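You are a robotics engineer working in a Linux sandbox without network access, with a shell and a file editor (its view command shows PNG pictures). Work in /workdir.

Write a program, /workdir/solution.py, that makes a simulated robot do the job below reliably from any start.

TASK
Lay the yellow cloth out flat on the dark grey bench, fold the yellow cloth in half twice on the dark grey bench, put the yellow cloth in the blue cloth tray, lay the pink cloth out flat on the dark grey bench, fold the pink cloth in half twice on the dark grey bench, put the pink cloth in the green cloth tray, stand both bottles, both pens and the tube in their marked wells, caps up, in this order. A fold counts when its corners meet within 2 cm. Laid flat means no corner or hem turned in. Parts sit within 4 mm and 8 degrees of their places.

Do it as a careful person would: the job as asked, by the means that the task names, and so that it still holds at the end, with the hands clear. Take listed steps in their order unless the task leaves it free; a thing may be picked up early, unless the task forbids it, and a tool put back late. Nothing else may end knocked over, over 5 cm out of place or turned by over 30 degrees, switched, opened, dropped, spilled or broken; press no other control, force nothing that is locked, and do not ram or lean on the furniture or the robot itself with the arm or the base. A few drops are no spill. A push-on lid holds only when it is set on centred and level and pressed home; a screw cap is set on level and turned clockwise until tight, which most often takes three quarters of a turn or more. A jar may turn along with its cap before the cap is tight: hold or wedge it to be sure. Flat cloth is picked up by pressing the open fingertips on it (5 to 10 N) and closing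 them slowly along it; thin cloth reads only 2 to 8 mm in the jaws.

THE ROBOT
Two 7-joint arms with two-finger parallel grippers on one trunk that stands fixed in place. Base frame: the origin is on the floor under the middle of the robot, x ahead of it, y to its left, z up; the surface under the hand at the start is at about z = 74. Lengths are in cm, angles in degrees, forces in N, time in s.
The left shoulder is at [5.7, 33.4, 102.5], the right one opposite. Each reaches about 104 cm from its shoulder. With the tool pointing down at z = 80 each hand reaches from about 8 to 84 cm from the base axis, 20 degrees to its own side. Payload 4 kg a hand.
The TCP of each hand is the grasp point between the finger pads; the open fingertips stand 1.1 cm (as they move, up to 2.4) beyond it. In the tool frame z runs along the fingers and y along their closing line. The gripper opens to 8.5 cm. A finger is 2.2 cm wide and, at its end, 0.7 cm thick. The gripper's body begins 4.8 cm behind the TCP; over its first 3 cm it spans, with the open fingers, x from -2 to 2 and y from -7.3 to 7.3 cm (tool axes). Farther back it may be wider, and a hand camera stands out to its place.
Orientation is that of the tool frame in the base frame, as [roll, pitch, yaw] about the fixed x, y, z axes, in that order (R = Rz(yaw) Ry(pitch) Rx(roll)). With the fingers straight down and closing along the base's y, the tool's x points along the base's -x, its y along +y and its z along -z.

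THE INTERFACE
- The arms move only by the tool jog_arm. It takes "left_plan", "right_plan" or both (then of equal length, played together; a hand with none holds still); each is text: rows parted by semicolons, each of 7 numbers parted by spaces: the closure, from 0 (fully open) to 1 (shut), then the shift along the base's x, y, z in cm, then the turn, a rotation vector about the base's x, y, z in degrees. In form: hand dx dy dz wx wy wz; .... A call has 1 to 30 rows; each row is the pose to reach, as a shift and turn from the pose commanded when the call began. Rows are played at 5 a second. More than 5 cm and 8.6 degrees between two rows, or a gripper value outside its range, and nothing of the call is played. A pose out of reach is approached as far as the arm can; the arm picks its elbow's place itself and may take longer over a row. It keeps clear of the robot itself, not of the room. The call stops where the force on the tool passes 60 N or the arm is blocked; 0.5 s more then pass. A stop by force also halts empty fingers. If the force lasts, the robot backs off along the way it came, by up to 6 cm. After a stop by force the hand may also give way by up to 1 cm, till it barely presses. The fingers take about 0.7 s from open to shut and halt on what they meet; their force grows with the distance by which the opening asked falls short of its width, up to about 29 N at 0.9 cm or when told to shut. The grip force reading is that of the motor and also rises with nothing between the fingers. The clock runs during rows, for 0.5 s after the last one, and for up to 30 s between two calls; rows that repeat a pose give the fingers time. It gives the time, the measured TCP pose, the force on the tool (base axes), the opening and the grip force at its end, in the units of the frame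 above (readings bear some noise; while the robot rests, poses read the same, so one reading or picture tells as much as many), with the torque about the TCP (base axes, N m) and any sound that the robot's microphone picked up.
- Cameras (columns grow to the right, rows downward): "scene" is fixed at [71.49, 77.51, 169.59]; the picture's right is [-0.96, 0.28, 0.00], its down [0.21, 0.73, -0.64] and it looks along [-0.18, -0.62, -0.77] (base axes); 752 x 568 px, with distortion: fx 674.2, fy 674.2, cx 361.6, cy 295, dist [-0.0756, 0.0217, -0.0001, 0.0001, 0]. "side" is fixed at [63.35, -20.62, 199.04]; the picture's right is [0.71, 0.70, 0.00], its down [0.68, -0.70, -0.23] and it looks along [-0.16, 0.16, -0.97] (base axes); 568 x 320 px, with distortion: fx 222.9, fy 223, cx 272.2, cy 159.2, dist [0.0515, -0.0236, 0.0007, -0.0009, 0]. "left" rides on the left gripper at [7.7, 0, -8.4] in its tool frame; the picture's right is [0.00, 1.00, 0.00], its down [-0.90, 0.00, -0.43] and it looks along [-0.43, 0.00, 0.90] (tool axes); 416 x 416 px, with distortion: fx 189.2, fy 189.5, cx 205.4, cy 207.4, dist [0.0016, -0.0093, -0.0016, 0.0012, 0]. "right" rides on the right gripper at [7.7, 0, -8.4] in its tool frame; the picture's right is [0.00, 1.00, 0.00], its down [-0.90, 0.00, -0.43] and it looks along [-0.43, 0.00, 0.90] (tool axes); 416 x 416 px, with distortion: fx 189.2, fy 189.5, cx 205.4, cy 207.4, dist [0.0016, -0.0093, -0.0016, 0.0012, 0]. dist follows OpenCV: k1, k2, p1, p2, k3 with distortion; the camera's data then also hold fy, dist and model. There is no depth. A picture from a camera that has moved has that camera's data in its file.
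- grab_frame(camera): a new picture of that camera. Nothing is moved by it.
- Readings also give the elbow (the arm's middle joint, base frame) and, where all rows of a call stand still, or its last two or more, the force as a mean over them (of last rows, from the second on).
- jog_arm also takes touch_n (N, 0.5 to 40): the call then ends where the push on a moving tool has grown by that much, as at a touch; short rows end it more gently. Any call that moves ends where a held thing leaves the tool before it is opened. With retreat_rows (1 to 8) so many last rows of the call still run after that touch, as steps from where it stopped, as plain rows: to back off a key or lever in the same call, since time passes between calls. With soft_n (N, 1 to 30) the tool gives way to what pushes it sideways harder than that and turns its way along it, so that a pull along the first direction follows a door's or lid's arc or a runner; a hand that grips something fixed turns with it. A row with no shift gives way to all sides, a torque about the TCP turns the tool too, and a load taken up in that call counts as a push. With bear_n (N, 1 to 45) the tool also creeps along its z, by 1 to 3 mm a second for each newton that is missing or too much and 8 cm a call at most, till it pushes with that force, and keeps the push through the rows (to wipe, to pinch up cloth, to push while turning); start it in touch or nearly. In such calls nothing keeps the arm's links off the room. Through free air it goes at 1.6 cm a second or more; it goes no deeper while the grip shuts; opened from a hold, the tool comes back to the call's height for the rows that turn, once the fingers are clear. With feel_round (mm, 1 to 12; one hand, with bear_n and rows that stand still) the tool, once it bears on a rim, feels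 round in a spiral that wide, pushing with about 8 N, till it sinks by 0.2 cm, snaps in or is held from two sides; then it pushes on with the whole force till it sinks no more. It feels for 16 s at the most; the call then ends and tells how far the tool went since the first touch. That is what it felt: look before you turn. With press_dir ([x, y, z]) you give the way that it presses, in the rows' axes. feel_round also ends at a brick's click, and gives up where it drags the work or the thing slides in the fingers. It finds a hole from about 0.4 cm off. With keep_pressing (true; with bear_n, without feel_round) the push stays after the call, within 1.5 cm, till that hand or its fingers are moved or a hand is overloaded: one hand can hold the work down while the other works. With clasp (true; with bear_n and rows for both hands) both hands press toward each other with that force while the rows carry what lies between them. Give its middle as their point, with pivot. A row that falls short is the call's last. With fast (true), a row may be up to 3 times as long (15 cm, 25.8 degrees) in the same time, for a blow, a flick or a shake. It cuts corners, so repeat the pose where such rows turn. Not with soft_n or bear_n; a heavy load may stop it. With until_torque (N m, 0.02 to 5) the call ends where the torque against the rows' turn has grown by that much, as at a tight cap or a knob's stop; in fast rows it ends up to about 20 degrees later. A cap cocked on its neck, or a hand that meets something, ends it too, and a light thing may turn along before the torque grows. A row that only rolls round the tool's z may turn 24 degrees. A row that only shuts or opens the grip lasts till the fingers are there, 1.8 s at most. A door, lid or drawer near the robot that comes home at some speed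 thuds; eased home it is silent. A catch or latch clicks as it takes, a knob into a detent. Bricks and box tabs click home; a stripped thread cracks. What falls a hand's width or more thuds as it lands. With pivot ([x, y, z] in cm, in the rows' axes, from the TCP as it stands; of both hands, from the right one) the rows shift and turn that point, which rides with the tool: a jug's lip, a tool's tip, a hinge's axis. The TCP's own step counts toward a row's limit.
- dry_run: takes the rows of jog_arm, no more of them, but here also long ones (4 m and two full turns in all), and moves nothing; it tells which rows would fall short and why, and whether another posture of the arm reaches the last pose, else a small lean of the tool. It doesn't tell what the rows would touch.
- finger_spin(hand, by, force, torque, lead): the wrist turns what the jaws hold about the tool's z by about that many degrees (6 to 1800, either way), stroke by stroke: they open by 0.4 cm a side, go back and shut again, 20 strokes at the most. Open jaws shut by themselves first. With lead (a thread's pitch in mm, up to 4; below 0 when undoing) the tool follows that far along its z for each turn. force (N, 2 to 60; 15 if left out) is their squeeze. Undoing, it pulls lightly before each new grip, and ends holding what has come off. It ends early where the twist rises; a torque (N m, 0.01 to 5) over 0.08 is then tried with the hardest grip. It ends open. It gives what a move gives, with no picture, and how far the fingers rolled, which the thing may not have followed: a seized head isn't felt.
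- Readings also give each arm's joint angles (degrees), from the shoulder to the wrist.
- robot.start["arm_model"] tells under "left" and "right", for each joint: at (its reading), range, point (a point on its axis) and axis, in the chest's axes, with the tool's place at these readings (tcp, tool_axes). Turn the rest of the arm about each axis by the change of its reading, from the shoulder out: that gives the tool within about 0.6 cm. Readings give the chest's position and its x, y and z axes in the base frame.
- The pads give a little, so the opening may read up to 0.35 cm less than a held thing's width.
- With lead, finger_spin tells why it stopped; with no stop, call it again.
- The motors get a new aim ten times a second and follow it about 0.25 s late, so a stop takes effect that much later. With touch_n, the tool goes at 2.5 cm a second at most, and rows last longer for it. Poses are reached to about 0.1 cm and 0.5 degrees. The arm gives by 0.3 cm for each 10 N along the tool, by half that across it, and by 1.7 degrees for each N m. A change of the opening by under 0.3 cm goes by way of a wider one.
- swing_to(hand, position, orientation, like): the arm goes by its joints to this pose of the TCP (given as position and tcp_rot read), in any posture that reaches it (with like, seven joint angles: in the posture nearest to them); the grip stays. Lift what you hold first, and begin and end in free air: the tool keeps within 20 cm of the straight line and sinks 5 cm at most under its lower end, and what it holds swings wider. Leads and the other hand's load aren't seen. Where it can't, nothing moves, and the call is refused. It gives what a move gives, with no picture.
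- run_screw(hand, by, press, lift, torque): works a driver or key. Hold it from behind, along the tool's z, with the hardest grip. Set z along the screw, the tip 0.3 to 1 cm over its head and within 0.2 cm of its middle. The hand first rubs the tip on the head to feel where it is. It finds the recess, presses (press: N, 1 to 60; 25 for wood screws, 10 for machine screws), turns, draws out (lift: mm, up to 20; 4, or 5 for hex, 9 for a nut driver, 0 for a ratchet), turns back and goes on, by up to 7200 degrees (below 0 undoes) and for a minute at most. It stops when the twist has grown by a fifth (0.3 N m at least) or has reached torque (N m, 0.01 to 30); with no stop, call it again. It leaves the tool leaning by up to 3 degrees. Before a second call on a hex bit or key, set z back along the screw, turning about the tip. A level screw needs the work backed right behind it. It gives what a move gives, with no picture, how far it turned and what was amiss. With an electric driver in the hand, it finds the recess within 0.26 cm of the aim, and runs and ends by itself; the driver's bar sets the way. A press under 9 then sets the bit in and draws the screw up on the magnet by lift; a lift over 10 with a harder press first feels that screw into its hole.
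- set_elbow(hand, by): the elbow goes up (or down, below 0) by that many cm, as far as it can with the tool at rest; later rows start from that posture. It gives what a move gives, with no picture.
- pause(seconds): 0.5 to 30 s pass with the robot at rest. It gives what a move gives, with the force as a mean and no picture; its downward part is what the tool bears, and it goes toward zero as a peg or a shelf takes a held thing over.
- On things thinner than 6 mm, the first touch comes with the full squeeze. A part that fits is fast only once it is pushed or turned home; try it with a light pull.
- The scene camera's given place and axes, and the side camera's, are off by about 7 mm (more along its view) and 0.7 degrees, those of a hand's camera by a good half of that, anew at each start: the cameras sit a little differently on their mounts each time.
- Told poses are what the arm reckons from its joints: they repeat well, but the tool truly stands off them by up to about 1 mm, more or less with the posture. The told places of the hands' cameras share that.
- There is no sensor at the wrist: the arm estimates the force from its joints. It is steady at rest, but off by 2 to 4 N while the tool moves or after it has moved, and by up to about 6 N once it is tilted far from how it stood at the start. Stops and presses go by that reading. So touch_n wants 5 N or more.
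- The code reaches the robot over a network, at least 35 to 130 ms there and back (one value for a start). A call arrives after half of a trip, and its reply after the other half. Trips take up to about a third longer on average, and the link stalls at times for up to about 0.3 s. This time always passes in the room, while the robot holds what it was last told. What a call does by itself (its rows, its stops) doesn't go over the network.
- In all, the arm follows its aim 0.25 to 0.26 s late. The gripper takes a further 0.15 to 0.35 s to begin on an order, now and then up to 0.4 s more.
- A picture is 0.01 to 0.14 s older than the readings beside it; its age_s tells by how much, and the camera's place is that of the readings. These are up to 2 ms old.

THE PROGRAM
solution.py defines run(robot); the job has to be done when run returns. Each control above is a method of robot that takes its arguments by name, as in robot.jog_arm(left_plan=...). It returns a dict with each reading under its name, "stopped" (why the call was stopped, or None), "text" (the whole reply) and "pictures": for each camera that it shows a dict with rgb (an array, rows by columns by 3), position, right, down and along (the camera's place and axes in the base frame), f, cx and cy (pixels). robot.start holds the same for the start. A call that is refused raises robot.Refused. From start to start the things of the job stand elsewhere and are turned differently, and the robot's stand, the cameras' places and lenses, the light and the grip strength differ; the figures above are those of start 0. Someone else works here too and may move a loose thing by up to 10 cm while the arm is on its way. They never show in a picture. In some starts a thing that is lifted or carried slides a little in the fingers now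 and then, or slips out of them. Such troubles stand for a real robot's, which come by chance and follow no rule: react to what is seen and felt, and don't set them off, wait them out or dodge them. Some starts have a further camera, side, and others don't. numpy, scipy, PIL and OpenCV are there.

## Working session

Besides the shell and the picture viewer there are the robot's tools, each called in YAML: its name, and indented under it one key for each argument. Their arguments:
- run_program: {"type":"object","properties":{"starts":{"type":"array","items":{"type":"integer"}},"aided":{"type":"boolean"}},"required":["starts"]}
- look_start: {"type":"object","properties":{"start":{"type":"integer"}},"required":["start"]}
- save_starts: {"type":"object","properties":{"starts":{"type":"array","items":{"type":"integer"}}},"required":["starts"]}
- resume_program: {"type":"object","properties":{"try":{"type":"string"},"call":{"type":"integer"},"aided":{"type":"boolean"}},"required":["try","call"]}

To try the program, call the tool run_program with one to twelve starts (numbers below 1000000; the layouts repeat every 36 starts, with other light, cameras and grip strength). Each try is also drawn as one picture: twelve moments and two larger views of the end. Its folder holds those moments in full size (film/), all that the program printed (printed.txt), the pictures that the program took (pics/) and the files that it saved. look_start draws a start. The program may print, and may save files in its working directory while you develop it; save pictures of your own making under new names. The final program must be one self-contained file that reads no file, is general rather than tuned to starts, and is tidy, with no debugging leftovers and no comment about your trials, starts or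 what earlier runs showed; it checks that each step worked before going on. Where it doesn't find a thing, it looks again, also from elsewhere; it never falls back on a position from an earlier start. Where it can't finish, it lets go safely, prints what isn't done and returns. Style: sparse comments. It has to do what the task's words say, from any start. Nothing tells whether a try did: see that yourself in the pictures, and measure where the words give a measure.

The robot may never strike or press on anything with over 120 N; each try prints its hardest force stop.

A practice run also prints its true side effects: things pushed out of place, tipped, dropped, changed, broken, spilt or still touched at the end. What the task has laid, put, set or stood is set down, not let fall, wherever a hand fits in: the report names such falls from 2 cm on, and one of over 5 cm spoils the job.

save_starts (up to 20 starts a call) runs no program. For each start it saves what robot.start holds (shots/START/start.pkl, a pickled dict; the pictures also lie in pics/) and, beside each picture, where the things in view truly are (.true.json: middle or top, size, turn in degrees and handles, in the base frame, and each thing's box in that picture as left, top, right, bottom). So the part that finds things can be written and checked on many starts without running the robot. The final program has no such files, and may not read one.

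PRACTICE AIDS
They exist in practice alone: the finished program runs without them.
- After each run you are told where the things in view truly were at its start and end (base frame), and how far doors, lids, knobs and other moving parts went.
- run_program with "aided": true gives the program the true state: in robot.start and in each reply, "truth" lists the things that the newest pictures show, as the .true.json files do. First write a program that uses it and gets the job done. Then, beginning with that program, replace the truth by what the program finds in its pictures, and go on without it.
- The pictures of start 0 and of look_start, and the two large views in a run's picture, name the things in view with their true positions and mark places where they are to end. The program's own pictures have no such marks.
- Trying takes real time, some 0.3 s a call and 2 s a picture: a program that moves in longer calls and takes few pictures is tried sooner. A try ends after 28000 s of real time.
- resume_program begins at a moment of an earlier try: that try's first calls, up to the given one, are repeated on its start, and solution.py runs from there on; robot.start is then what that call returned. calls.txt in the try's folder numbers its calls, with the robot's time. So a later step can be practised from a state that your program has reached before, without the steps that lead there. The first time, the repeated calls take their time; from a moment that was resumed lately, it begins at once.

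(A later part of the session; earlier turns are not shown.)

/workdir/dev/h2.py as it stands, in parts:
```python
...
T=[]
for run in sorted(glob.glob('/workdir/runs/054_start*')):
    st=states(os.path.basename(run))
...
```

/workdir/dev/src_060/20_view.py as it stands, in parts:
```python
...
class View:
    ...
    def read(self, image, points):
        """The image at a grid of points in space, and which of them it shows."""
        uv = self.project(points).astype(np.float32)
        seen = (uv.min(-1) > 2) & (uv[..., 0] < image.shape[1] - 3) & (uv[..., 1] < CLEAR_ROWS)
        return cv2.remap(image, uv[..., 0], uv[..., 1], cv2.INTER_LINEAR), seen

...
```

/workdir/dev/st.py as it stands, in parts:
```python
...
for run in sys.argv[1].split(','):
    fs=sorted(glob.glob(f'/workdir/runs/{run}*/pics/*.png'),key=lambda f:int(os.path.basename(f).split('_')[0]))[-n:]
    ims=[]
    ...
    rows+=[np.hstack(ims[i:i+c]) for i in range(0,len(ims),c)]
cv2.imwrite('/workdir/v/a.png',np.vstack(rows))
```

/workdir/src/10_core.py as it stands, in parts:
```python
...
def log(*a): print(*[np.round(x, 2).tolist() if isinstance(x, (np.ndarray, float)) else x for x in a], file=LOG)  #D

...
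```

```bash
cd /workdir; cat > dev/f8.py <<'E'
import sys,re,glob,ast,numpy as np
np.set_printoptions(precision=1,suppress=True,linewidth=220)
for d in sorted(glob.glob(f'runs/{sys.argv[1]}_start*')):
    L=open(d+'/log.txt').read().split('\n')
    for i,l in enumerate(L):
        if l.startswith('FOLD False'):
            n=[x for x in L[:i] if x.startswith('#')][-1].split()[0]
            prev=[x for x in L[:i] if x.startswith('SEEN')][-1]
            c0=np.array(ast.literal_eval(prev.split(' at ')[1]))
            o=np.argsort(-c0[:,1]); f1=[]
            order=[]
            pairs=[sorted(o[:2],key=lambda k:-c0[k,2]),sorted(o[2:],key=lambda k:-c0[k,2])]
            # top layer = the adjacent pair with the larger z sum
            cands=[(a,b) for a in o[:2] for b in o[2:] if (a-b)%2]
            top=max(cands,key=lambda p:c0[p[0],2]+c0[p[1],2]); bot=min(cands,key=lambda p:c0[p[0],2]+c0[p[1],2])
            order=[top[0],bot[0],bot[1],top[1]]
            out=''
            for x in L[i+1:]:
                if x.startswith('SPY') and '[[' in x:
                    c=np.array(ast.literal_eval(x[x.index('[['):]))[order]; out+=' hang y %s z %s'%(c[:,1]-c[:,1].mean(),c[:,2]-74)
                if x.startswith('SEEN'):
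                    c=np.array(ast.literal_eval(x.split(' at ')[1]))[order]; out+=' | laid x %s y %s z %s'%(c[:,0]-np.median(c[:,0]),c[:,1]-np.median(c[:,1]),c[:,2]-74)+' '+' '.join(x.split(' whole')[0].split()[4:]); break
            print(d[14:],n,''.join(map(str,order)),out)
E
python3 dev/f8.py 060
```

```text
108 #95 0321  hang y [ 1.1  0.8 -1.1 -0.9] z [2.9 2.6 2.5 3.6] | laid x [-0.4  0.5  0.4 -0.8] y [-0.1  0.1  0.1 -1.7] z [0.4 0.3 0.1 0.1] notch 0.69 [14.1, 13.8, 13.2, 13.8] dent 0.22 une 0.04
108 #220 2301  hang y [ 1.5  1.  -0.5 -2.1] z [1.8 0.5 0.4 1.7] | laid x [ 0.5 -0.1  0.1 -0.9] y [-0.3  0.5  0.3 -2.8] z [0.6 0.2 0.1 0.1] notch 0.74 [13.9, 13.1, 14.5, 14.8] dent 0.17 une 0.04
108 #322 3012  hang y [ 0.7  0.5  0.2 -1.3] z [2.6 0.7 0.9 1.3] | laid x [ 0.1 -0.4 -0.1  0.8] y [-0.8  0.6  0.5 -0.5] z [1.  1.1 0.9 0.1] notch 1.23 [13.7, 13.0, 14.8, 14.8] dent 0.21 une 0.07
108 #513 3012  hang y [ 1.4 -0.1  0.4 -1.8] z [3.2 1.6 2.7 3. ]
109 #104 2103  hang y [ 0.6  0.  -0.2 -0.4] z [2.9 2.6 2.3 3.7] | laid x [-0.2  0.4  0.1 -1. ] y [-0.1  0.1  0.2 -1.6] z [0.6 0.3 0.1 0.1] notch 0.67 [13.2, 13.9, 14.0, 13.5] dent 0.21 une 0.03
109 #300 0123  hang y [ 1.7  0.6 -0.2 -2.2] z [3.  2.5 2.5 4.3] | laid x [ 0.2 -0.2  0.2 -1.1] y [-0.1  0.3  0.1 -3.3] z [0.5 0.5 0.1 0.1] notch 0.61 [12.9, 13.8, 14.1, 13.8] dent 0.3 une 0.03
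110 #124 0123  hang y [ 1.4  0.2 -1.  -0.7] z [2.4 1.1 1.  4.1] | laid x [ 0.8 -0.9 -0.8  2. ] y [-0.7  0.7  0.7 -3.5] z [0.4 0.3 0.1 0.1] notch 2.36 [13.4, 15.6, 16.2, 13.5] dent 1.07 une 0.06
110 #288 1032  hang y [ 1.9  1.3 -1.7 -1.4] z [3.3 2.4 3.  4.6] | laid x [ 0.  -0.1  0.   2.3] y [-0.1  0.4  0.  -2.2] z [0.7 0.3 0.1 0.1] notch 2.56 [13.7, 14.2, 17.1, 13.8] dent 0.22 une 0.13
111 #154 1230  hang y [ 2.   0.  -0.3 -1.8] z [3.7 0.9 0.9 2.8] | laid x [ 0.6 -0.3 -1.2  0.3] y [-0.9  1.1  1.  -1.4] z [0.8 0.2 0.1 0.1] notch 1.11 [13.8, 15.4, 13.8, 13.7] dent 0.24 une 0.06
111 #328 2103  hang y [ 1.6 -0.1 -0.4 -1.2] z [1.5 0.5 0.5 1.9] | laid x [ 0.8 -0.1 -0.2  0.1] y [-0.2  0.4  0.2 -1.1] z [0.7 0.4 0.2 0.1] notch 0.65 [13.7, 13.8, 14.1, 13.8] dent 0.22 une 0.05
112 #210 3210  hang y [ 3.1 -0.2 -1.3 -1.7] z [5.4 2.5 2.8 2.9] | laid x [-0.1 -0.1  0.1  0.2] y [-0.5  0.8  0.2 -0.2] z [1.4 0.3 0.1 0.1] notch 0.71 [13.1, 14.0, 13.9, 13.3] dent 0.22 une 0.04
113 #243 1032  hang y [ 1.9  1.1 -1.1 -1.9] z [5.  2.4 2.2 2.6] | laid x [-0.2  0.7  0.2 -0.4] y [-1.2  0.5  0.4 -0.4] z [1.3 0.7 0.1 0.1] notch 0.63 [13.6, 13.5, 13.3, 14.4] dent 0.23 une 0.05
114 #182 1230  hang y [ 1.2  1.2 -0.7 -1.6] z [3.6 2.6 2.4 3. ] | laid x [ 0.2 -0.4 -0.1  0.1] y [-0.2  0.5  0.2 -0.6] z [1.  0.7 0.3 0.1] notch 0.74 [13.0, 14.0, 13.8, 13.7] dent 0.22 une 0.04
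114 #363 3012  hang y [ 2.1  0.5 -1.3 -1.2] z [3.6 2.8 3.  3.3] | laid x [ 0.   0.  -0.1  0.6] y [ 0.1  0.4 -0.1 -1. ] z [1.6 0.4 0.1 0.1] notch 0.76 [13.3, 13.4, 13.6, 13.0] dent 0.29 une 0.06
115 #160 3210  hang y [ 1.4  1.4 -0.8 -2.1] z [3.8 2.9 1.6 2.7] | laid x [-1.2  2.5  1.2 -3.4] y [-0.4  0.4  0.9 -1.4] z [1.1 0.6 1.2 0.1] notch 2.42 [13.4, 14.2, 13.8, 15.2] dent 1.05 une 0.11
115 #304 2103  hang y [ 0.9  0.6 -0.7 -0.8] z [3.  2.4 2.8 4.1] | laid x [-0.1  0.2 -0.2  1. ] y [ 0.2  0.6 -0.2 -3.5] z [0.2 0.1 0.1 0.1] notch 0.52 [13.8, 13.9, 13.7, 13.5] dent 0.16 une 0.04
115 #441 0123  hang y [ 2.1  0.1 -0.6 -1.6] z [3.2 2.8 2.5 3.4] | laid x [-0.1 -0.2  0.1  0.5] y [ 0.1  0.2 -0.1 -1.2] z [0.7 0.4 0.4 0.2] notch 0.61 [13.5, 13.9, 13.9, 13.5] dent 0.21 une 0.03
116 #203 0321  hang y [ 1.5  0.8 -0.7 -1.6] z [3.2 2.6 2.1 4. ] | laid x [-0.4 -0.2  0.2  1. ] y [-0.1  0.1  0.2 -2. ] z [0.5 0.3 0.1 0.1] notch 0.95 [13.8, 13.2, 13.8, 14.3] dent 0.22 une 0.05
116 #351 0123  hang y [ 1.4  0.4 -1.1 -0.7] z [3.4 2.8 2.4 4.3] | laid x [ 0.1 -0.1 -0.4  0.5] y [-0.1  0.1  0.1 -2. ] z [0.5 0.2 0.1 0.1] notch 0.89 [12.9, 13.9, 14.5, 12.9] dent 0.22 une 0.07
117 #194 1230  hang y [ 1.7  0.2 -0.3 -1.5] z [5.1 2.6 2.4 2.9] | laid x [ 1.  -0.2 -0.5  0.2] y [-1.   0.8  0.4 -0.5] z [0.8 0.3 0.2 0.1] notch 1.32 [11.2, 14.7, 12.9, 13.9] dent 0.18 une 0.06 CUT TRUE 0.28 76.6 [1.2, 2.1, 0.4, 1.1] at [[43.2, 0.1, 74.1], [44.0, -0.4, 74.8], [42.8, 1.3, 74.3], [42.5, 1.0, 74.2]]
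117 #398 0321  hang y [ 1.3  0.5 -0.  -1.7] z [3.3 2.6 2.4 3.1] | laid x [-0.2  0.   0.   0. ] y [-0.1  0.1  0.1 -0.8] z [0.6 0.4 0.2 0.1] notch 0.28 [11.2, 13.8, 11.2, 13.8] dent 0.22 une 0.04 CUT TRUE 0.26 75.4 [0.9, 0.9, 0.2, 0.3] at [[42.8, 0.9, 74.6], [43.0, 0.2, 74.1], [43.0, 1.1, 74.2], [43.0, 1.1, 74.4]]
118 #109 0321  hang y [ 1.7  1.6 -0.2 -3.1] z [3.5 2.6 2.2 5.2] | laid x [-0.3  0.2 -0.1  1.6] y [-0.2  0.2  0.2 -5.7] z [0.3 0.3 0.1 0.1] notch 0.82 [13.1, 13.8, 13.8, 13.8] dent 0.22 une 0.04
118 #224 2301  hang y [ 1.4  0.4  0.  -1.9] z [3.3 2.8 2.5 4.2] | laid x [ 0.   0.  -0.5  0.1] y [-0.2  0.2  0.2 -1.8] z [0.5 0.3 0.1 0.2] notch 0.41 [13.6, 13.8, 13.6, 14.0] dent 0.22 une 0.04
119 #169 0123  hang y [ 2.   0.2 -1.1 -1. ] z [2.9 2.3 2.6 3. ] | laid x [ 0.4  0.5 -0.4 -0.6] y [ 0.5  0.4 -0.3 -1.4] z [0.6 0.4 0.3 0.1] notch 0.57 [13.6, 14.0, 14.1, 13.5] dent 0.21 une 0.05
119 #291 0123  hang y [ 0.6  0.5 -0.1 -1.1] z [3.3 2.3 2.3 2.9] | laid x [ 0.   0.5  0.  -0.1] y [-0.2  0.6  0.2 -0.7] z [0.5 0.3 0.1 0.1] notch 0.45 [13.6, 13.7, 13.6, 14.1] dent 0.22 une 0.04
```

```bash
cd /workdir && python3 dev/r2.py 060 | cut -c1-900
```

```text
runs/060_start108 215 PARK@25 137 PARK@39 
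  DONE the @39 t=94
    222 >pp+ 550 >ffW- 754F c0:0.2 c1:0.2^ c3:0.5 c2:0.5 
   @80 FOLD1/1 lean28 382(h1.0,0.6) 
   @95 FOLD2/1 lean28 191(q2.2) NOSE@120 187(q1.7) STOWED@133 
  DONE yellow @133 t=325
    138 >fetch 202 >pp- 424 >fp- 719 >ffW- 751F c3:0.0 c0:0.1 c2:0.6 c1:0.5^ 
   @205 FOLD1/1 lean28 382(h1.0,0.4) 
   @220 FOLD2/1 lean28 202(q3.4) 269 >pf+ 677 >ffW- 755F c0:0.0 c1:0.8^ c3:0.3 c2:0.3 
   @307 FOLD1/1 lean28 386(h0.2,0.3) 
   @322 FOLD2/1 lean28 202(q1.6) 308(h6.0,4.2) >fp+ 320 >fp- 349 >fp+ 663 >ff+ 591 >ff- 734 >ffW+ 752F c0:0.1 c1:0.9^ c3:0.5^ c2:0.5 @477EAR caught 750F c0:0.0 c1:0.3^ c3:0.6^ c2:0.4 
   @498 FOLD1/1 lean28 385(h0.4,0.6) 
   @513 FOLD2/1 lean28 END@530
runs/060_start109 203 PARK@14 186 PARK@25 
  DONE the @25 t=65
    220 >fp+ 489 >ffW- 659 >ffW- 738F c2:0.1 c3:0.4 c1:0.7^ c0:0.0 
   @88 FOLD1/1 lean28 379(h1.1,0.9) 
   @104 FOLD2/1 lean28 192(q2.2) NOSE@127 181(q1.6) STOWED@139 
  DONE yellow @139 t=339
    191 >fp+ 317 >ff- 686 >ffW+ 691 >ffW- 744F c0:0.1 c3:1.3 c1:0.4 c2:0.3 @219EAR missed >ffW+X 635 >ffW- 746F c1:0.0 c2:0.1 c0:0.2 c3:1.1^ @266EAR caught 741F c1:0.2 c2:0.2 c0:0.1 c3:0.2 
   @285 FOLD1/1 lean28 377(h0.2,0.4) 
   @300 FOLD2/1 lean28 191(q3.7) NOSE@324 173(q1.2) STOWED@336 
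  DONE pink @336 t=791
    
  DONE alcohol @356 t=828
    
  DONE cleaner @372 t=852
    
  DONE flux @390 t=885
    
  DONE oil @408 t=916
    
  DONE swab @424 t=940
    END@426
runs/060_start110 223 PARK@37 178 PARK@49 
  DONE the @49 t=93
    212 >pp+ 348 >fp- 558 >ffW+ 730F c1:0.1^ c2:0.4 c0:0.3 c3:0.3 
   @109 FOLD1/1 lean28 373(h0.5,0.8) 
   @124 FOLD2/1 lean28 212(q5.1) 220(q7.5) >fp- 192 >fp+ 209 >pf- 374(h2.1,5.0) >ffW+ 490 >ff- 735F c0:0.2 c3:0.7 c1:0.2 c2:0.5 
   @272 FOLD1/1 lean28 369(h0.1,0.6) 
   @288 FOLD2/1 lean28 212(q3.5) 144(q6.7) >fp- 256 >pf+ 498 >ff- 611 >ff+ 733F c2:0.1 c1:0.7^ c3:1.2 c0:0.2 @412EAR missed >ffW+X 651 >ffW- 742F c3:0.3^ c0:0.2 c2:0.6 c1:0.2 
   @455 FOLD1/1 lean28 362(h1.1,0.8) 235 >pp- 375 >pf+ 328 >ff END@528
runs/060_start111 215 PARK@37 163 PARK@48 
  DONE the @48 t=101
    204 >pp+ 283 >fp+ 423 >ff- 723 >ffW+ 754F c2:0.2 c3:0.5^ c1:0.2 c0:0.4 
   @139 FOLD1/1 lean28 370(h0.6,0.4) 
   @154 FOLD2/1 lean28 203(q2.8) 158(q5.3) >pf+ 403 >fp- 379 >pf+ 534 >ff- 598 >ffW+ 724 >ffW+ 750F c1:0.1 c0:0.8 c2:0.2 c3:0.5^ 
   @313 FOLD1/1 lean28 374(h1.3,0.6) 
   @328 FOLD2/1 lean28 197(q1.5) NOSE@351 183(q0.7) STOWED@364 
  DONE yellow @364 t=883
    172 >pp- 291 >fp+ 458 >pf- 627 >ffW+ 459 >ffW- 553 >ffW+ 473 >ffW- 485 >ff END@492
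runs/060_start112 195 PARK@14 138 PARK@25 
  DONE the @25 t=55
    210 >pf+ 472 >ff- 635 >ffW- 673 >ffW- 689 >ffW+ 739F c3:1.5 c0:0.3 c2:0.1 c1:0.1^ @115EAR missed >ffW+X 613 >ffW- 746F c2:0.1 c1:0.2 c3:1.4^ c0:0.4 @159EAR caught 742 >ffW+ 739F c2:0.4 c1:0.3 c3:0.4^ c0:0.2 
   @194 FOLD1/1 lean28 375(h0.7,0.5) 
   @210 FOLD2/1 lean28 188(q1.3) NOSE@235 163!(q1.4) STOWED@246 187(q1.4) NOSE@251 168!(q1.4) STOWED@262 187(q1.4) NOSE@267 167!(q1.3) STOWED@278 187(q1.3) NOSE@283 170!(q1.4) STOWED@294 187(q1.4) NOSE@299 173!(q1.3) STOWED@310 187(q1.3) NOSE@315 172!(q1.3) STOWED@326 186(q1.3) NOSE@331 161!(q1.4) STOWED@342 186(q1.4) NOSE@347 158!(q1.4) STOWED@358 186(q1.4) NOSE@363 142!(q1.4) STOWED@374 185(q1.4) NOSE@379 126!(q1.3) STOWED@390 186(q1.3) NOSE@395 115!(q1.3) STOWED@406 186(q1.3) NOSE@411 101!(q1.3) STOWED@422 185(q1.3) NOSE@427 93!(q1.4) STOWED@438 185(q1.4) NOSE@443 78!(q1.3) STOWED@454 184(q1.3) NOSE@459 69!(q1.4) STOWED@470 185(q1.4) NOSE@475 185(q1.3) NOSE@491 185(q1.3) NOSE@507 185(q1.4) NOSE@523 END@536
runs/060_start113 214 PARK@14 184 PARK@25 
  DONE the @25 t=49
    218 >pp+ 507 >ffW- 757F c0:0.0 c1:0.2 c3:0.5 c2:0.4 
   @65 FOLD1/1 lean28 386(h4.0,1.8) 197 >ff+ 215 >pf+ 252 >pf- 306 >pp+ 311 >fp- 346 >pf+ 617 >ffW- 740F c1:0.1 c2:0.0 c0:0.4 c3:0.5 
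   @228 FOLD1/1 lean28 378(h0.4,0.5) 
   @243 FOLD2/1 lean28 192(q1.9) NOSE@268 193(q2.0) STOWED@279 192(q2.0) NOSE@284 192(q1.8) STOWED@295 191(q1.8) NOSE@300 193(q1.9) STOWED@311 192(q1.9) NOSE@316 194!(q1.9) STOWED@327 191(q1.9) NOSE@332 192!(q1.9) STOWED@343 191(q1.9) NOSE@348 194!(q1.9) STOWED@359 190(q1.9) NOSE@364 192!(q2.0) STOWED@375 191(q2.0) NOSE@380 192!(q1.9) STOWED@391 190(q1.9) NOSE@396 188!(q1.9) STOWED@407 191(q1.9) NOSE@412 188!(q1.9) STOWED@423 191(q1.9) NOSE@428 186!(q1.9) STOWED@439 191(q1.9) NOSE@444 186!(q2.0) STOWED@455 191(q2.0) NOSE@460 184!(q2.0) STOWED@471 190(q2.0) NOSE@476 177!(q1.8) STOWED@487 189(q1.8) NOSE@492 177!(q2.0) STOWED@503 190(q2.0) NOSE@508 172!(q1.9) STOWED@519 191(q1.9) NOSE@524 169!(q1.9) STOWED@535 END@537
runs/060_start114 206 PARK@25 160 PARK@36 
  DONE the @36 t=74
    228 >pp+ 334 >fp- 478 >fp+ 604 >ffW- 689 >ffW+ 719 >ffW+ 687 >ffW- 738F c2:0.5 c3:0.2 c1:0.3^ c0:0.6 
   @166 FOLD1/1 lean28 375(h0.1,0.6) 
   @182 FOLD2/1 lean28 190(q1.2) NOSE@207 178(q0.9) STOWED@219 
  DONE yellow @219 t=532
    162 >fetch 267 >fp- 304 >fp+ 347 >fp- 352 >pp+ 690 >ffW- 717 >ffW- 746F c0:0.3 c1:0.2 c3:0.2^ c2:0.3 
   @348 FOLD1/1 lean28 380(h0.4,1.0) 
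   @363 FOLD2/1 lean28 183(q1.5) NOSE@388 139!(q1.5) STOWED@399 182(q1.5) 170(q5.2) >fp 171(q5.2) >fp+ 185 >fp- 200! 205 >pf END@493
runs/060_start115 207 PARK@25 187 PARK@37 
  DONE the @37 t=82
    197 >pp- 238 >pp+ 440 >pf- 587 >ffW+ 737F c3:1.2^ c0:0.4 c2:0.5 c1:0.3^ @126EAR caught 735F c3:0.5^ c0:0.3 c2:0.4 c1:0.3^ 
   @145 FOLD1/1 lean28 369(h5.9,0.8) 
   @160 FOLD2/1 lean28 195(q6.2) 219 >fp- 360 >fp+ 396 >fp- 491 >fp+ 678 >ffW- 739F c2:0.2 c3:0.4 c1:0.3^ c0:0.3 
   @289 FOLD1/1 lean28 373(h0.2,0.2) 
   @304 FOLD2/1 lean28 193(q4.1) NOSE@327 178(q1.3) STOWED@340 
  DONE yellow @340 t=865
    195 >fp- 398 >ff+ 718 c0:0.4 c3:0.3 c1:0.4 c2:1.2 @382EAR missed >ffW+X 600 >ffW- 738F c1:0.3 c2:0.1^ c0:0.3 c3:0.4 
   @426 FOLD1/1 lean28 377(h0.4,0.3) 
   @441 FOLD2/1 lean28 191(q1.6) NOSE@466 175(q0.7) STOWED@478 
  DONE pink @478 t=1178
    
  DONE alcohol @496 t=1213
    
  DONE cleaner @512 t=1236
    
  DONE flux @528 t=1264
    
  DONE oil @544 t=1291
    
  DONE swab @571 t=1330
    END@573
runs/060_start116 232 PARK@38 180 PARK@51 
  DONE the @51 t=97
    210 CROWDED@56 179 PARK@94 211 >pp- 308 >ffW+ 346 >ffW+ 342 >ffW+ 726 >ffW- 737F c3:0.3 c2:0.2 c0:0.3 c1:0.1 
   @188 FOLD1/1 lean28 372(h0.6,0.6) 
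   @203 FOLD2/1 lean28 192(q2.4) NOSE@228 176(q0.9) STOWED@241 
  DONE yellow @241 t=515
    183 >fetch 354 >fp+ 489 >fp- 575 >ffW+ 680 >ffW- 742F c1:0.4^ c2:0.2 c0:0.1 c3:0.4 
   @334 FOLD1/1 lean28 371(h0.2,0.7) 
   @351 FOLD2/1 lean28 188(q2.2) NOSE@374 173(q1.9) STOWED@386 
  DONE pink @386 t=883
    
  DONE alcohol @404 t=916
    
  DONE cleaner @420 t=940
    
  DONE flux @436 t=966
    
  DONE oil @452 t=994
    
  DONE swab @468 t=1019
    END@470
runs/060_start117 194 PARK@37 220 PARK@49 
  DONE the @49 t=93
    207 >pp+ 304 >fp- 515 >fp+ 541 >fp- 621 >ffW+ 740F c1:0.1^ c2:0.9^ c0:0.2 c3:0.3 @141EAR caught 729 >ffW+ 740F c2:0.3 c3:0.2 c1:0.3 c0:0.0 
   @179 FOLD1/1 lean28 382(h0.8,1.3) 
   @194 FOLD2/1 lean28 174!(q2.1) 200(q2.1) 150 >pf+ 136(q7.4) >fp+ 323 >pf- 339 >ffW+ 686 >ffW- 727 c3:0.0 c0:0.4 c2:0.1 c1:3.2 @339EAR missed >ffW-X 653 >ffW+ 755F c3:0.3 c2:0.2 c0:0.0 c1:0.3 
   @383 FOLD1/1 lean28 375(h0.3,0.5) 
   @398 FOLD2/1 lean28 160!(q0.9) 189(q0.9) NOSE@429 182(q0.6) STOWED@442 
  DONE yellow @442 t=1007
    224 >pf+ 316 >pf- 611 >ff+ 752F c1:0.5 c0:0.5 c2:0.3 c3:2.0 @497EAR missed >ffW+X 658 >pf- 736F c3:2.4^ c0:0.4 c2:0.4 c1:0.2^ @548EAR caught 751F c3:1.3^ c0:0.4 c2:0.3 c1:0.2^ >ffW-X 588 >ff END@584
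runs/060_start118 196 PARK@38 214 PARK@52 
  DONE the @52 t=119
    246 >pf+ 498 >ffW- 739F c0:0.7 c1:0.2^ c3:0.5 c2:0.1 
   @93 FOLD1/1 lean28 379(h0.9,0.7) 
   @109 FOLD2/1 lean28 189(q6.1) NOSE@132 178(q1.0) STOWED@144 
  DONE yellow @144 t=314
    217 >fp+ 366 >ff- 558 >ffW+ 736F c3:0.2 c0:0.4 c2:0.0 c1:0.3 
   @209 FOLD1/1 lean28 379(h1.0,0.4) 
   @224 FOLD2/1 lean28 193(q2.0) NOSE@248 174(q1.1) STOWED@261 
  DONE pink @261 t=598
    
  DONE alcohol @281 t=633
    
  DONE cleaner @297 t=656
    
  DONE flux @313 t=683
    
  DONE oil @339 t=725
    
  DONE swab @359 t=756
    END@361
runs/060_start119 208 PARK@25 239 PARK@37 
  DONE the @37 t=79
    235 >pf- 379 >fp+ 567 >ff- 747F c1:0.3^ c2:0.9 c0:0.4^ c3:0.5^ >ffW-X 617 >ffW+ 673 >ffW- 764F c0:0.0 c3:0.3 c1:0.4 c2:0.1 
   @154 FOLD1/1 lean28 371(h0.3,1.3) 
   @169 FOLD2/1 lean21 194(q2.1) NOSE@194 184(q1.1) STOWED@206 
  DONE yellow @206 t=491
    238 >fp+ 319 >pf- 619 >ffW- 749F c0:0.0 c3:0.3 c1:0.4^ c2:0.2 
   @276 FOLD1/1 lean28 381(h0.3,0.3) 
   @291 FOLD2/1 lean21 195(q1.4) NOSE@315 111!(q1.3) STOWED@326 191(q1.3) NOSE@331 176(q0.5) STOWED@343 
  DONE pink @343 t=828
    
  DONE alcohol @361 t=864
    
  DONE cleaner @377 t=889
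    
  DONE flux @393 t=917
    
  DONE oil @414 t=954
    
  DONE swab @430 t=978
    END@432
```

```bash
cd /workdir && for s in 112:235 113:268 114:388 119:315 118:132; do r=${s%:*}; n=${s#*:}; echo == $r; grep -A16 -m1 "^NOSE" <(sed -n "/^#$n /,\$p" runs/060_start$r/log.txt) | cut -c1-150 | grep -v "grab\|UNMOVED" | head -12; done; grep -h "^SEEN" runs/060_start112/log.txt | sed -n 12,15p | cut -c1-220
```

```text
== 112
NOSE [50.12, -7.84] [-0.03, -1.0] lacking -0.06
#236 jog_ 2s t=566.2 l 38.0 36.0 104.0 y150 l-0,-0 F0,1,-0 w8.50/0   
#237 jog_ 2s t=568.6 r 50.1 -9.8 87.0 y-182 l2,54 F-1,0,2 w3.20/0   
#239 jog_ 2s t=570.2 r 50.0 -9.7 77.5 y-182 l2,54 F-2,0,2 w3.20/0   
#240 jog_ 5s t=571.8 r 50.2 -7.8 77.5 y-182 l2,54 F-3,-0,2 w3.20/0   
#241 jog_ 11s t=574.7 r 50.1 -8.0 76.6 y-182 l2,54 F-1,1,2 w0.59/0   
#242 jog_ 10s t=576.8 r 50.1 -8.0 76.6 y-182 l2,54 F-1,0,2 w0.00/33   
#243 jog_ 6s t=578.6 r 50.1 -8.0 76.7 y-182 l2,54 F-1,1,5 w3.04/0   
#244 jog_ 2s t=579.7 r 50.0 -8.1 86.9 y-182 l2,54 F-1,1,-0 w3.00/0   
#245 jog_ 3s t=581.9 r 60.2 -29.7 101.1 y-180 l-0,0 F-0,0,0 w8.50/0   
SEEN yellow area 163 notch 0.74 [11.3, 13.7, 12.5, 12.8] dent 0.22 une 0.1 CUT  TRUE 0.27 75.5 [0.6, 0.6, 1.8, 1.4] at [[57.7, 6.0, 74.1], [57.6, 6.6,
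STOWED [64.2, -29.7] [51.46, -0.95] margin -27.58
== 113
NOSE [51.8, -12.8] [-0.01, -1.0] lacking -0.3
#269 jog_ 2s t=701.6 l 38.0 36.1 104.0 y150 l-0,-0 F2,-1,1 w8.52/0   
#270 jog_ 3s t=704.5 r 51.8 -14.8 86.9 y-181 l1,54 F-0,2,2 w3.20/0   
#272 jog_ 2s t=706.9 r 51.8 -14.6 77.5 y-181 l1,54 F-2,3,2 w3.20/0   
#273 jog_ 4s t=708.5 r 51.9 -12.8 77.5 y-180 l0,54 F-1,2,2 w3.20/0   
#274 jog_ 9s t=711.0 r 51.8 -13.0 76.6 y-181 l0,54 F-1,3,3 w0.52/0   
#275 jog_ 10s t=713.5 r 51.8 -13.0 76.6 y-181 l0,54 F-1,3,3 w0.00/23   
#276 jog_ 6s t=715.3 r 51.8 -12.9 76.8 y-181 l0,54 F-1,4,6 w3.08/0   
#277 jog_ 3s t=716.6 r 51.8 -12.9 86.9 y-181 l0,54 F0,3,1 w3.00/0   
#278 jog_ 3s t=719.6 r 55.2 -34.6 100.9 y-180 l0,0 F-1,-0,-0 w8.48/0   
SEEN yellow area 193 notch 0.93 [14.5, 13.4, 13.6, 13.4] dent 0.22 une 0.07 whole  TRUE 0.27 76.2 [2.0, 1.5, 1.1, 0.9] at [[46.0, 1.5, 74.8], [45.0, -
STOWED [59.3, -34.7] [52.06, -6.54] margin -26.17
== 114
NOSE [47.67, -6.8] [-0.05, -1.0] lacking -1.5
#389 jog_ 1s t=996.3 l 38.0 36.0 104.0 y150 l0,-0 F-0,1,1 w8.51/0   
#390 jog_ 2s t=998.5 r 47.5 -8.7 87.0 y-183 l3,54 F0,1,2 w3.17/0   
#392 jog_ 1s t=1000.2 r 47.6 -8.7 77.5 y-183 l3,54 F1,2,2 w3.17/0   
#393 jog_ 3s t=1001.9 r 47.7 -6.8 77.5 y-183 l3,54 F1,1,3 w3.17/0   
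#394 jog_ 14s t=1008.6 r 47.6 -7.0 76.6 y-183 l3,54 F1,1,2 w0.48/0   
#395 jog_ 5s t=1011.2 r 47.6 -7.0 76.6 y-183 l3,54 F0,1,2 w0.00/23   
#396 jog_ 5s t=1013.0 r 47.6 -6.9 76.7 y-183 l3,54 F-1,2,5 w3.08/0   
#397 jog_ 3s t=1015.0 r 47.7 -7.0 86.8 y-183 l3,54 F1,2,2 w2.99/0   
#398 jog_ 2s t=1017.2 r 38.0 -29.3 101.1 y-180 l0,0 F0,2,-1 w8.51/0   
SEEN pink area 139 notch 0.35 [13.0, 8.2, 14.2, 12.4] dent 0.14 une 0.23 CUT  TRUE 0.25 76.7 [0.6, 1.1, 1.9, 1.3] at [[54.5, 6.7, 74.4], [54.4, 6.2, 7
STOWED [42.0, -29.3] [47.18, -1.54] margin -25.6
== 119
NOSE [42.0, -23.12] [0.0, -1.0] lacking -0.38
#316 jog_ 2s t=777.3 l 38.0 36.0 104.0 y150 l-0,-0 F0,-1,0 w8.53/0   
#317 jog_ 2s t=779.7 r 42.0 -25.0 86.9 y-180 l0,54 F2,-5,2 w3.23/0   
#319 jog_ 2s t=781.5 r 42.0 -24.9 77.5 y-180 l-0,54 F2,-5,3 w3.23/0   
#320 jog_ 4s t=783.1 r 42.0 -23.1 77.5 y-180 l-0,54 F-1,-6,2 w3.23/0   
#321 jog_ 6s t=785.1 r 42.0 -23.3 76.6 y-180 l0,54 F-1,-6,4 w0.76/0   
#322 jog_ 9s t=787.5 r 42.0 -23.3 76.6 y-180 l0,54 F-1,-6,4 w0.00/21   
#323 jog_ 6s t=789.4 r 42.0 -23.2 76.7 y-180 l0,54 F-1,-3,6 w3.04/0   
#324 jog_ 2s t=790.6 r 42.0 -23.3 87.0 y-180 l0,54 F-0,-5,2 w3.00/0   
#325 jog_ 3s t=793.0 r 27.6 -44.6 101.0 y-180 l0,0 F1,-2,-3 w8.53/0   
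SEEN pink area 111 notch 0.73 [10.6, 14.0, 5.6, 13.6] dent 0.21 une 0.06 CUT  TRUE 0.27 75.7 [0.9, 0.6, 0.9, 0.6] at [[35.1, -8.8, 74.5], [35.6, -8.1,
STOWED [31.7, -44.6] [41.08, -18.1] margin -23.4
== 118
NOSE [51.75, -13.2] [-0.02, -1.0] lacking -0.3
#133 jog_ 2s t=292.9 l 37.9 36.0 104.0 y150 l0,-0 F-3,0,2 w8.51/0   
#134 jog_ 3s t=295.1 r 51.8 -15.0 87.1 y-181 l1,54 F0,-2,2 w3.15/0   
#136 jog_ 2s t=296.8 r 51.6 -15.1 77.4 y-182 l1,54 F-0,-0,2 w3.15/0   
#137 jog_ 4s t=298.4 r 51.8 -13.1 77.5 y-181 l1,54 F0,-1,2 w3.15/0   
#138 jog_ 8s t=300.7 r 51.7 -13.4 76.5 y-182 l2,54 F-1,-0,1 w0.55/0   
#139 jog_ 10s t=302.9 r 51.7 -13.4 76.6 y-182 l2,54 F-0,-1,1 w0.23/39   
#140 jog_ 30s t=308.3 r 54.4 -41.5 77.9 y-180 l-0,40 F-1,0,2 w0.23/39   
#141 jog_ 7s t=309.8 r 54.4 -40.7 78.8 y-180 l-0,40 F0,-1,0 w3.04/0   
#142 jog_ 6s t=312.3 r 54.4 -43.4 86.9 y-180 l-0,-0 F-1,-1,-0 w3.04/0   
#143 jog_ 2s t=314.4 r 50.5 -34.5 100.9 y-180 l-0,-0 F-1,-0,1 w8.51/0   
SEEN yellow area 178 notch 0.29 [13.0, 13.4, 13.2, 13.2] dent 0.15 une 0.06 whole  TRUE 0.27 76.1 [0.8, 1.0, 0.3, 0.2] at [[49.1, -26.8, 74.9], [48.6,
SEEN yellow area 739 notch 0.53 [27.4, 26.8, 27.0, 26.8] dent 0.3 une 0.04 whole FLAT TRUE 0.98 74.8 [26.9, 27.2, 27.2, 26.7] at [[62.1, -14.4, 74.1], [35.2, -15.4, 74.1], [33.8, 11.8, 74.1], [61.0, 12.3, 74.8]]
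SEEN yellow area 375 notch 0.33 [13.5, 27.4, 13.1, 27.4] dent 0.25 une 0.04 whole  TRUE 0.53 75.0 [0.7, 27.1, 1.0, 27.2] at [[49.5, -14.6, 74.2], [49.9, -14.0, 74.1], [49.8, 13.1, 74.1], [49.7, 12.6, 75.0]]
SEEN yellow area 188 notch 0.71 [13.1, 14.0, 13.9, 13.3] dent 0.22 une 0.04 whole  TRUE 0.26 75.4 [0.5, 0.6, 1.7, 1.4] at [[57.5, 5.2, 74.1], [57.4, 5.7, 74.1], [57.2, 6.2, 74.3], [57.2, 4.9, 75.4]]
SEEN yellow area 163 notch 0.74 [11.3, 13.7, 12.5, 12.8] dent 0.22 une 0.1 CUT  TRUE 0.27 75.5 [0.6, 0.6, 1.8, 1.4] at [[57.7, 6.0, 74.1], [57.6, 6.6, 74.1], [57.4, 7.1, 74.3], [57.4, 5.7, 75.4]]
```

```bash
cd /workdir && cat > dev/pk.py <<'E'
# pk.py size x0 y0 x1 y1 RUN:call ...  pictures taken at these calls
import sys,glob,os,cv2,numpy as np
S=int(sys.argv[1]); x0,y0,x1,y1=map(int,sys.argv[2:6]); ims=[]
for a in sys.argv[6:]:
    run,n=a.split(':'); run=glob.glob('/workdir/runs/'+run)[0]
    L=open(run+'/log.txt').read().splitlines()
    grabs=[int(l.split()[0][1:]) for l in L if l.startswith('#') and ' grab ' in l]
    fs=sorted(glob.glob(run+'/pics/*.png'),key=lambda f:int(os.path.basename(f).split('_')[0])); fs=fs[len(fs)-len(grabs):]
    k=max(i for i,g in enumerate(grabs) if g<=int(n))
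    im=cv2.imread(fs[k])[y0:y1,x0:x1]
    im=cv2.resize(im,(S,int(S*(y1-y0)/(x1-x0))),interpolation=cv2.INTER_CUBIC).astype(np.float32)
    im=np.clip(im+1.0*(im-cv2.GaussianBlur(im,(0,0),S/30)),0,255).astype(np.uint8)
    cv2.putText(im,a[-12:],(3,12),0,.4,(0,0,255)); ims.append(im)
cols=min(len(ims),max(1,1500//S)); ims+=[ims[0]*0]*(-len(ims)%cols)
cv2.imwrite('/workdir/v/a.png',np.vstack([np.hstack(ims[i:i+cols]) for i in range(0,len(ims),cols)]))
E
python3 dev/pk.py 370 60 20 360 320 060_start112:238 060_start113:271 060_start114:391 060_start119:318 060_start118:135 060_start109:130 060_start115:330 060_start116:231
```

```text
(no output)
```

View /workdir/v/a.png

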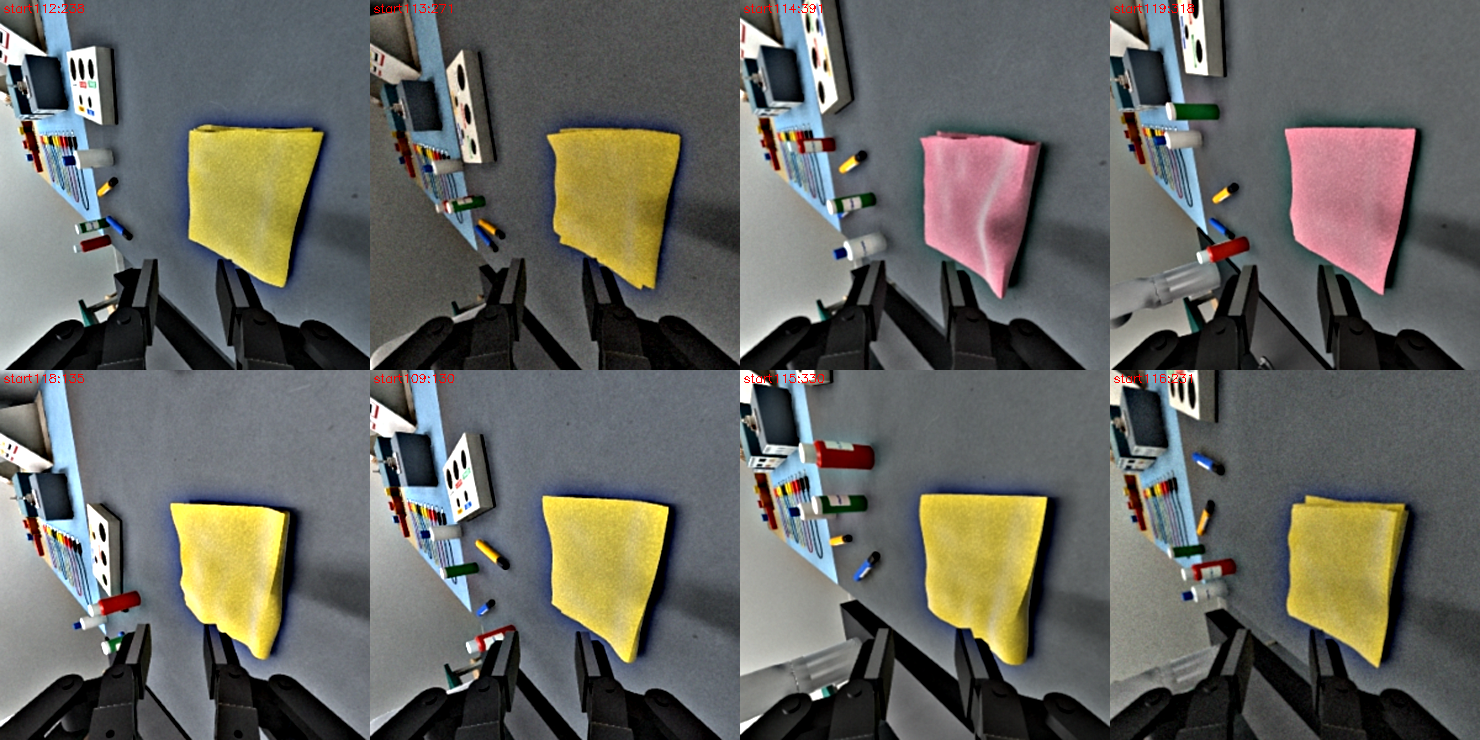

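```bash
cd /workdir && for s in 108:220 108:322 111:328 111:154 110:124 114:182 117:398 118:109; do r=${s%:*}; n=${s#*:}; echo == $r $n; sed -n "/^#$((n+5)) /,/^#$((n+14)) /p" runs/060_start$r/log.txt | grep "^#" | awk '{printf "%s %s L %s %s %s %s %s R %s %s %s %s %s\n",$1,$4,$6,$7,$8,$11,$12,$14,$15,$16,$19,$20}' | sed -n '1,2p;5,8p'; done
```

```text
== 108 220
#225 t=529.9 L 47.3 -1.2 76.6 F-1,3,8 w4.55/2 R 58.9 -1.0 76.5 F0,-0,7 w4.52/1
#226 t=532.3 L 47.2 -1.2 76.8 F-1,0,8 w2.32/1 R 59.0 -0.9 76.7 F2,1,8 w2.36/2
#229 t=538.6 L 47.3 -1.1 75.7 F-0,2,8 w8.08/2 R 59.0 -0.9 75.6 F1,1,6 w8.05/2
#230 t=543.2 L 47.3 -1.1 76.4 F-1,3,3 w5.36/1 R 59.2 -0.9 76.4 F1,-0,-0 w5.47/0
#231 t=544.7 L 47.3 -1.1 77.2 F-1,0,0 w3.01/0 R 59.2 -0.8 77.3 F2,0,-1 w2.95/0
#232 t=562.9 L 47.4 -1.1 77.3 F-1,2,2 w0.43/20 R 59.2 -0.9 77.3 F2,0,-0 w0.40/27
== 108 322
#327 t=777.3 L 47.5 -0.8 76.5 F-1,3,9 w4.61/2 R 59.2 -1.0 76.6 F0,1,8 w4.48/1
#328 t=781.7 L 47.6 -0.9 76.7 F-1,1,8 w2.36/1 R 59.3 -1.0 76.8 F2,-1,8 w2.32/1
#331 t=787.4 L 47.5 -0.8 75.6 F-1,2,8 w8.12/3 R 59.3 -1.0 75.7 F0,1,8 w8.08/4
#332 t=790.0 L 47.6 -0.9 76.3 F-2,1,2 w5.89/1 R 59.5 -1.0 76.4 F2,0,1 w5.99/0
#333 t=791.5 L 47.5 -0.9 77.1 F-1,2,1 w3.01/0 R 59.4 -0.9 77.3 F2,1,-1 w3.01/0
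#334 t=810.1 L 47.5 -0.9 77.2 F-1,0,3 w0.49/19 R 59.5 -0.9 77.3 F2,2,2 w0.49/27
== 111 328
#333 t=815.9 L 41.2 -5.2 76.5 F-2,2,9 w4.56/2 R 52.9 -4.9 76.6 F-0,-2,8 w4.61/1
#334 t=820.3 L 41.3 -5.3 76.7 F-2,-1,8 w2.31/2 R 53.0 -4.8 76.8 F2,-2,8 w2.36/3
#337 t=825.9 L 41.2 -5.2 75.7 F-2,1,8 w8.13/3 R 53.0 -4.8 75.7 F-1,-4,8 w8.13/3
#338 t=828.1 L 41.3 -5.3 76.3 F-2,0,0 w5.85/1 R 53.1 -4.7 76.4 F1,-3,-0 w6.00/1
#339 t=829.6 L 41.3 -5.3 77.2 F-2,1,-3 w3.04/0 R 53.2 -4.7 77.4 F2,-2,-2 w2.96/0
#340 t=838.5 L 41.3 -5.3 77.2 F-2,1,-3 w0.36/25 R 53.2 -4.7 77.4 F2,-2,-1 w0.41/18
== 111 154
#159 t=384.4 L 41.1 -5.2 76.5 F-2,3,9 w4.61/2 R 52.7 -5.0 76.6 F0,-2,8 w4.52/1
#160 t=386.9 L 41.1 -5.3 76.7 F0,0,7 w2.28/1 R 52.9 -4.8 76.8 F2,-1,8 w2.36/2
#163 t=393.7 L 41.2 -5.3 75.6 F-2,2,8 w8.19/4 R 52.8 -5.0 75.7 F1,-3,6 w8.04/3
#164 t=395.0 L 41.2 -5.4 76.1 F-2,2,0 w6.92/2 R 53.0 -4.9 76.1 F0,-2,1 w7.04/0
#165 t=396.5 L 41.2 -5.4 76.9 F-4,2,-3 w2.99/0 R 53.0 -4.9 77.1 F2,-1,-1 w2.99/0
#166 t=410.1 L 41.2 -5.4 76.9 F-3,1,-1 w0.36/25 R 53.0 -4.9 77.1 F1,-1,-1 w0.44/6
== 110 124
#129 t=288.9 L 45.2 -10.8 76.5 F0,0,6 w4.53/1 R 57.0 -10.6 76.6 F1,-1,9 w4.53/1
#130 t=296.7 L 45.4 -10.8 76.7 F1,-0,8 w2.36/1 R 57.1 -10.6 76.8 F3,-1,7 w2.36/1
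#133 t=302.1 L 45.2 -10.8 75.6 F0,-1,6 w8.09/1 R 57.0 -10.6 75.8 F2,-2,6 w8.09/2
#134 t=307.1 L 45.3 -10.7 76.7 F0,-1,8 w2.94/0 R 57.2 -10.6 76.9 F4,-0,8 w2.94/2
#135 t=308.2 L 45.2 -10.7 77.2 F0,-1,-1 w2.91/0 R 56.9 -10.7 77.2 F3,-2,-1 w2.91/0
#136 t=322.2 L 45.2 -10.7 77.3 F1,-1,-1 w0.40/42 R 56.9 -10.7 77.2 F3,-2,-1 w0.87/42
== 114 182
#187 t=453.9 L 37.3 -0.6 76.6 F-1,1,9 w4.51/2 R 49.1 -0.5 76.6 F-1,-1,8 w4.55/1
#188 t=456.3 L 37.4 -0.6 76.8 F2,0,8 w2.35/1 R 49.2 -0.3 76.8 F-1,0,8 w2.44/2
#191 t=461.7 L 37.3 -0.5 75.7 F2,0,7 w8.12/3 R 49.1 -0.4 75.8 F-1,-1,7 w8.07/2
#192 t=466.9 L 37.3 -0.5 76.8 F2,3,9 w3.04/1 R 49.3 -0.4 76.8 F-1,0,8 w2.99/2
#193 t=468.1 L 37.3 -0.4 77.4 F1,1,-1 w2.97/0 R 49.0 -0.5 77.2 F-0,1,-1 w2.97/0
#194 t=481.8 L 37.3 -0.4 77.4 F0,1,-1 w0.40/29 R 49.0 -0.5 77.3 F-0,2,-1 w0.53/22
== 117 398
#403 t=912.5 L 41.4 -5.9 76.5 F1,1,6 w4.52/0 R 53.1 -5.7 76.6 F-1,-2,8 w4.52/1
#404 t=914.9 L 41.4 -5.9 76.7 F2,0,8 w2.28/1 R 53.2 -5.8 76.8 F-1,-2,8 w2.28/1
#407 t=920.4 L 41.4 -5.9 75.6 F0,0,8 w8.09/2 R 53.1 -5.7 75.7 F-2,-2,7 w8.12/2
#408 t=925.3 L 41.4 -6.0 76.7 F2,1,9 w2.81/1 R 53.3 -5.6 76.8 F0,-1,9 w2.84/1
#409 t=926.4 L 41.3 -6.0 77.3 F1,-1,1 w3.27/0 R 53.1 -5.8 77.1 F-0,-1,-0 w3.27/0
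#410 t=944.4 L 41.3 -6.0 77.3 F1,-0,2 w0.59/8 R 53.0 -5.7 77.2 F-1,-0,1 w0.53/44
== 118 109
#114 t=244.0 L 40.9 -5.2 76.6 F-2,3,9 w4.53/2 R 52.5 -5.2 76.5 F-2,-2,8 w4.53/1
#115 t=247.4 L 40.9 -5.4 76.8 F0,-0,9 w2.37/2 R 52.6 -5.2 76.8 F-0,-2,8 w2.32/0
#118 t=253.1 L 40.9 -5.2 75.8 F-2,2,8 w8.12/3 R 52.6 -5.1 75.7 F-1,-1,9 w8.05/3
#119 t=258.5 L 40.9 -5.2 76.9 F-1,1,8 w2.88/1 R 52.6 -5.0 76.7 F1,1,8 w2.92/1
#120 t=259.6 L 40.8 -5.0 77.4 F-1,2,2 w3.36/0 R 52.4 -5.2 77.1 F-1,-2,1 w3.29/0
#121 t=273.0 L 40.9 -5.0 77.5 F2,0,3 w0.44/26 R 52.4 -5.2 77.2 F-2,-0,3 w0.39/39
```

```bash
cd /workdir; grep -h "^#230 " runs/060_start108/log.txt | cut -c130-420; grep -h "^#164 " runs/060_start111/log.txt | cut -c130-420; echo; cat runs/060_start*/log.txt | grep "^#" | grep -o "} [a-zA-Z].*\|   [a-zA-Z].*" | sed 's/[0-9.-]\+/N/g' | cut -c1-150 | sort | uniq -c | sort -rn | head -12; echo; grep -h "^#.*bear_n.*} [a-zA-Z]" runs/060_start*/log.txt | cut -c1-140 | head -20
```

```text
press_dir': [0, 0, -1]} stopped in row 5 (right hand): the held thing left the tool; the commanded pose is now the measured one
press_dir': [0, 0, -1]} stopped in row 2 (right hand): the held thing left the tool; the commanded pose is now the measured one

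    100 } stopped in row N (left hand): the force on the tool changed by as much as was asked; the commanded pose now lies on the row's line, as far along as 
     70 } stopped in row N (right hand): the force on the tool changed by as much as was asked; the commanded pose now lies on the row's line, as far along as
     27    stopped in row N (left hand): the held thing left the tool; the commanded pose is now the measured one
     23    stopped in row N (right hand): the held thing left the tool; the commanded pose is now the measured one
      4 } stopped in row N (right hand): the held thing left the tool; the commanded pose is now the measured one
      1 } stopped in row N (left hand): the held thing left the tool; the commanded pose is now the measured one

#230 jog_ 21s t=543.2 l 47.3 -1.1 76.4 y180 l24,-0 F-1,3,3 w5.36/1 r 59.2 -0.9 76.4 y-180 l-7,0 F1,-0,-0 w5.47/0  {'bear_n': 8, 'press_dir':
#332 jog_ 12s t=790.0 l 47.6 -0.9 76.3 y179 l16,-0 F-2,1,2 w5.89/1 r 59.5 -1.0 76.4 y-181 l-16,0 F2,0,1 w5.99/0  {'bear_n': 8, 'press_dir': 
#523 jog_ 8s t=1247.5 l 47.5 -0.9 76.3 y179 l16,-0 F0,1,0 w5.99/0 r 59.2 -0.7 76.3 y-181 l-15,1 F2,-0,3 w5.92/1  {'bear_n': 8, 'press_dir': 
#164 jog_ 6s t=395.0 l 41.2 -5.4 76.1 y181 l16,-0 F-2,2,0 w6.92/2 r 53.0 -4.9 76.1 y-179 l-15,-1 F0,-2,1 w7.04/0  {'bear_n': 8, 'press_dir':
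#338 jog_ 9s t=828.1 l 41.3 -5.3 76.3 y181 l16,0 F-2,0,0 w5.85/1 r 53.1 -4.7 76.4 y-179 l-16,0 F1,-3,-0 w6.00/1  {'bear_n': 8, 'press_dir': 
```

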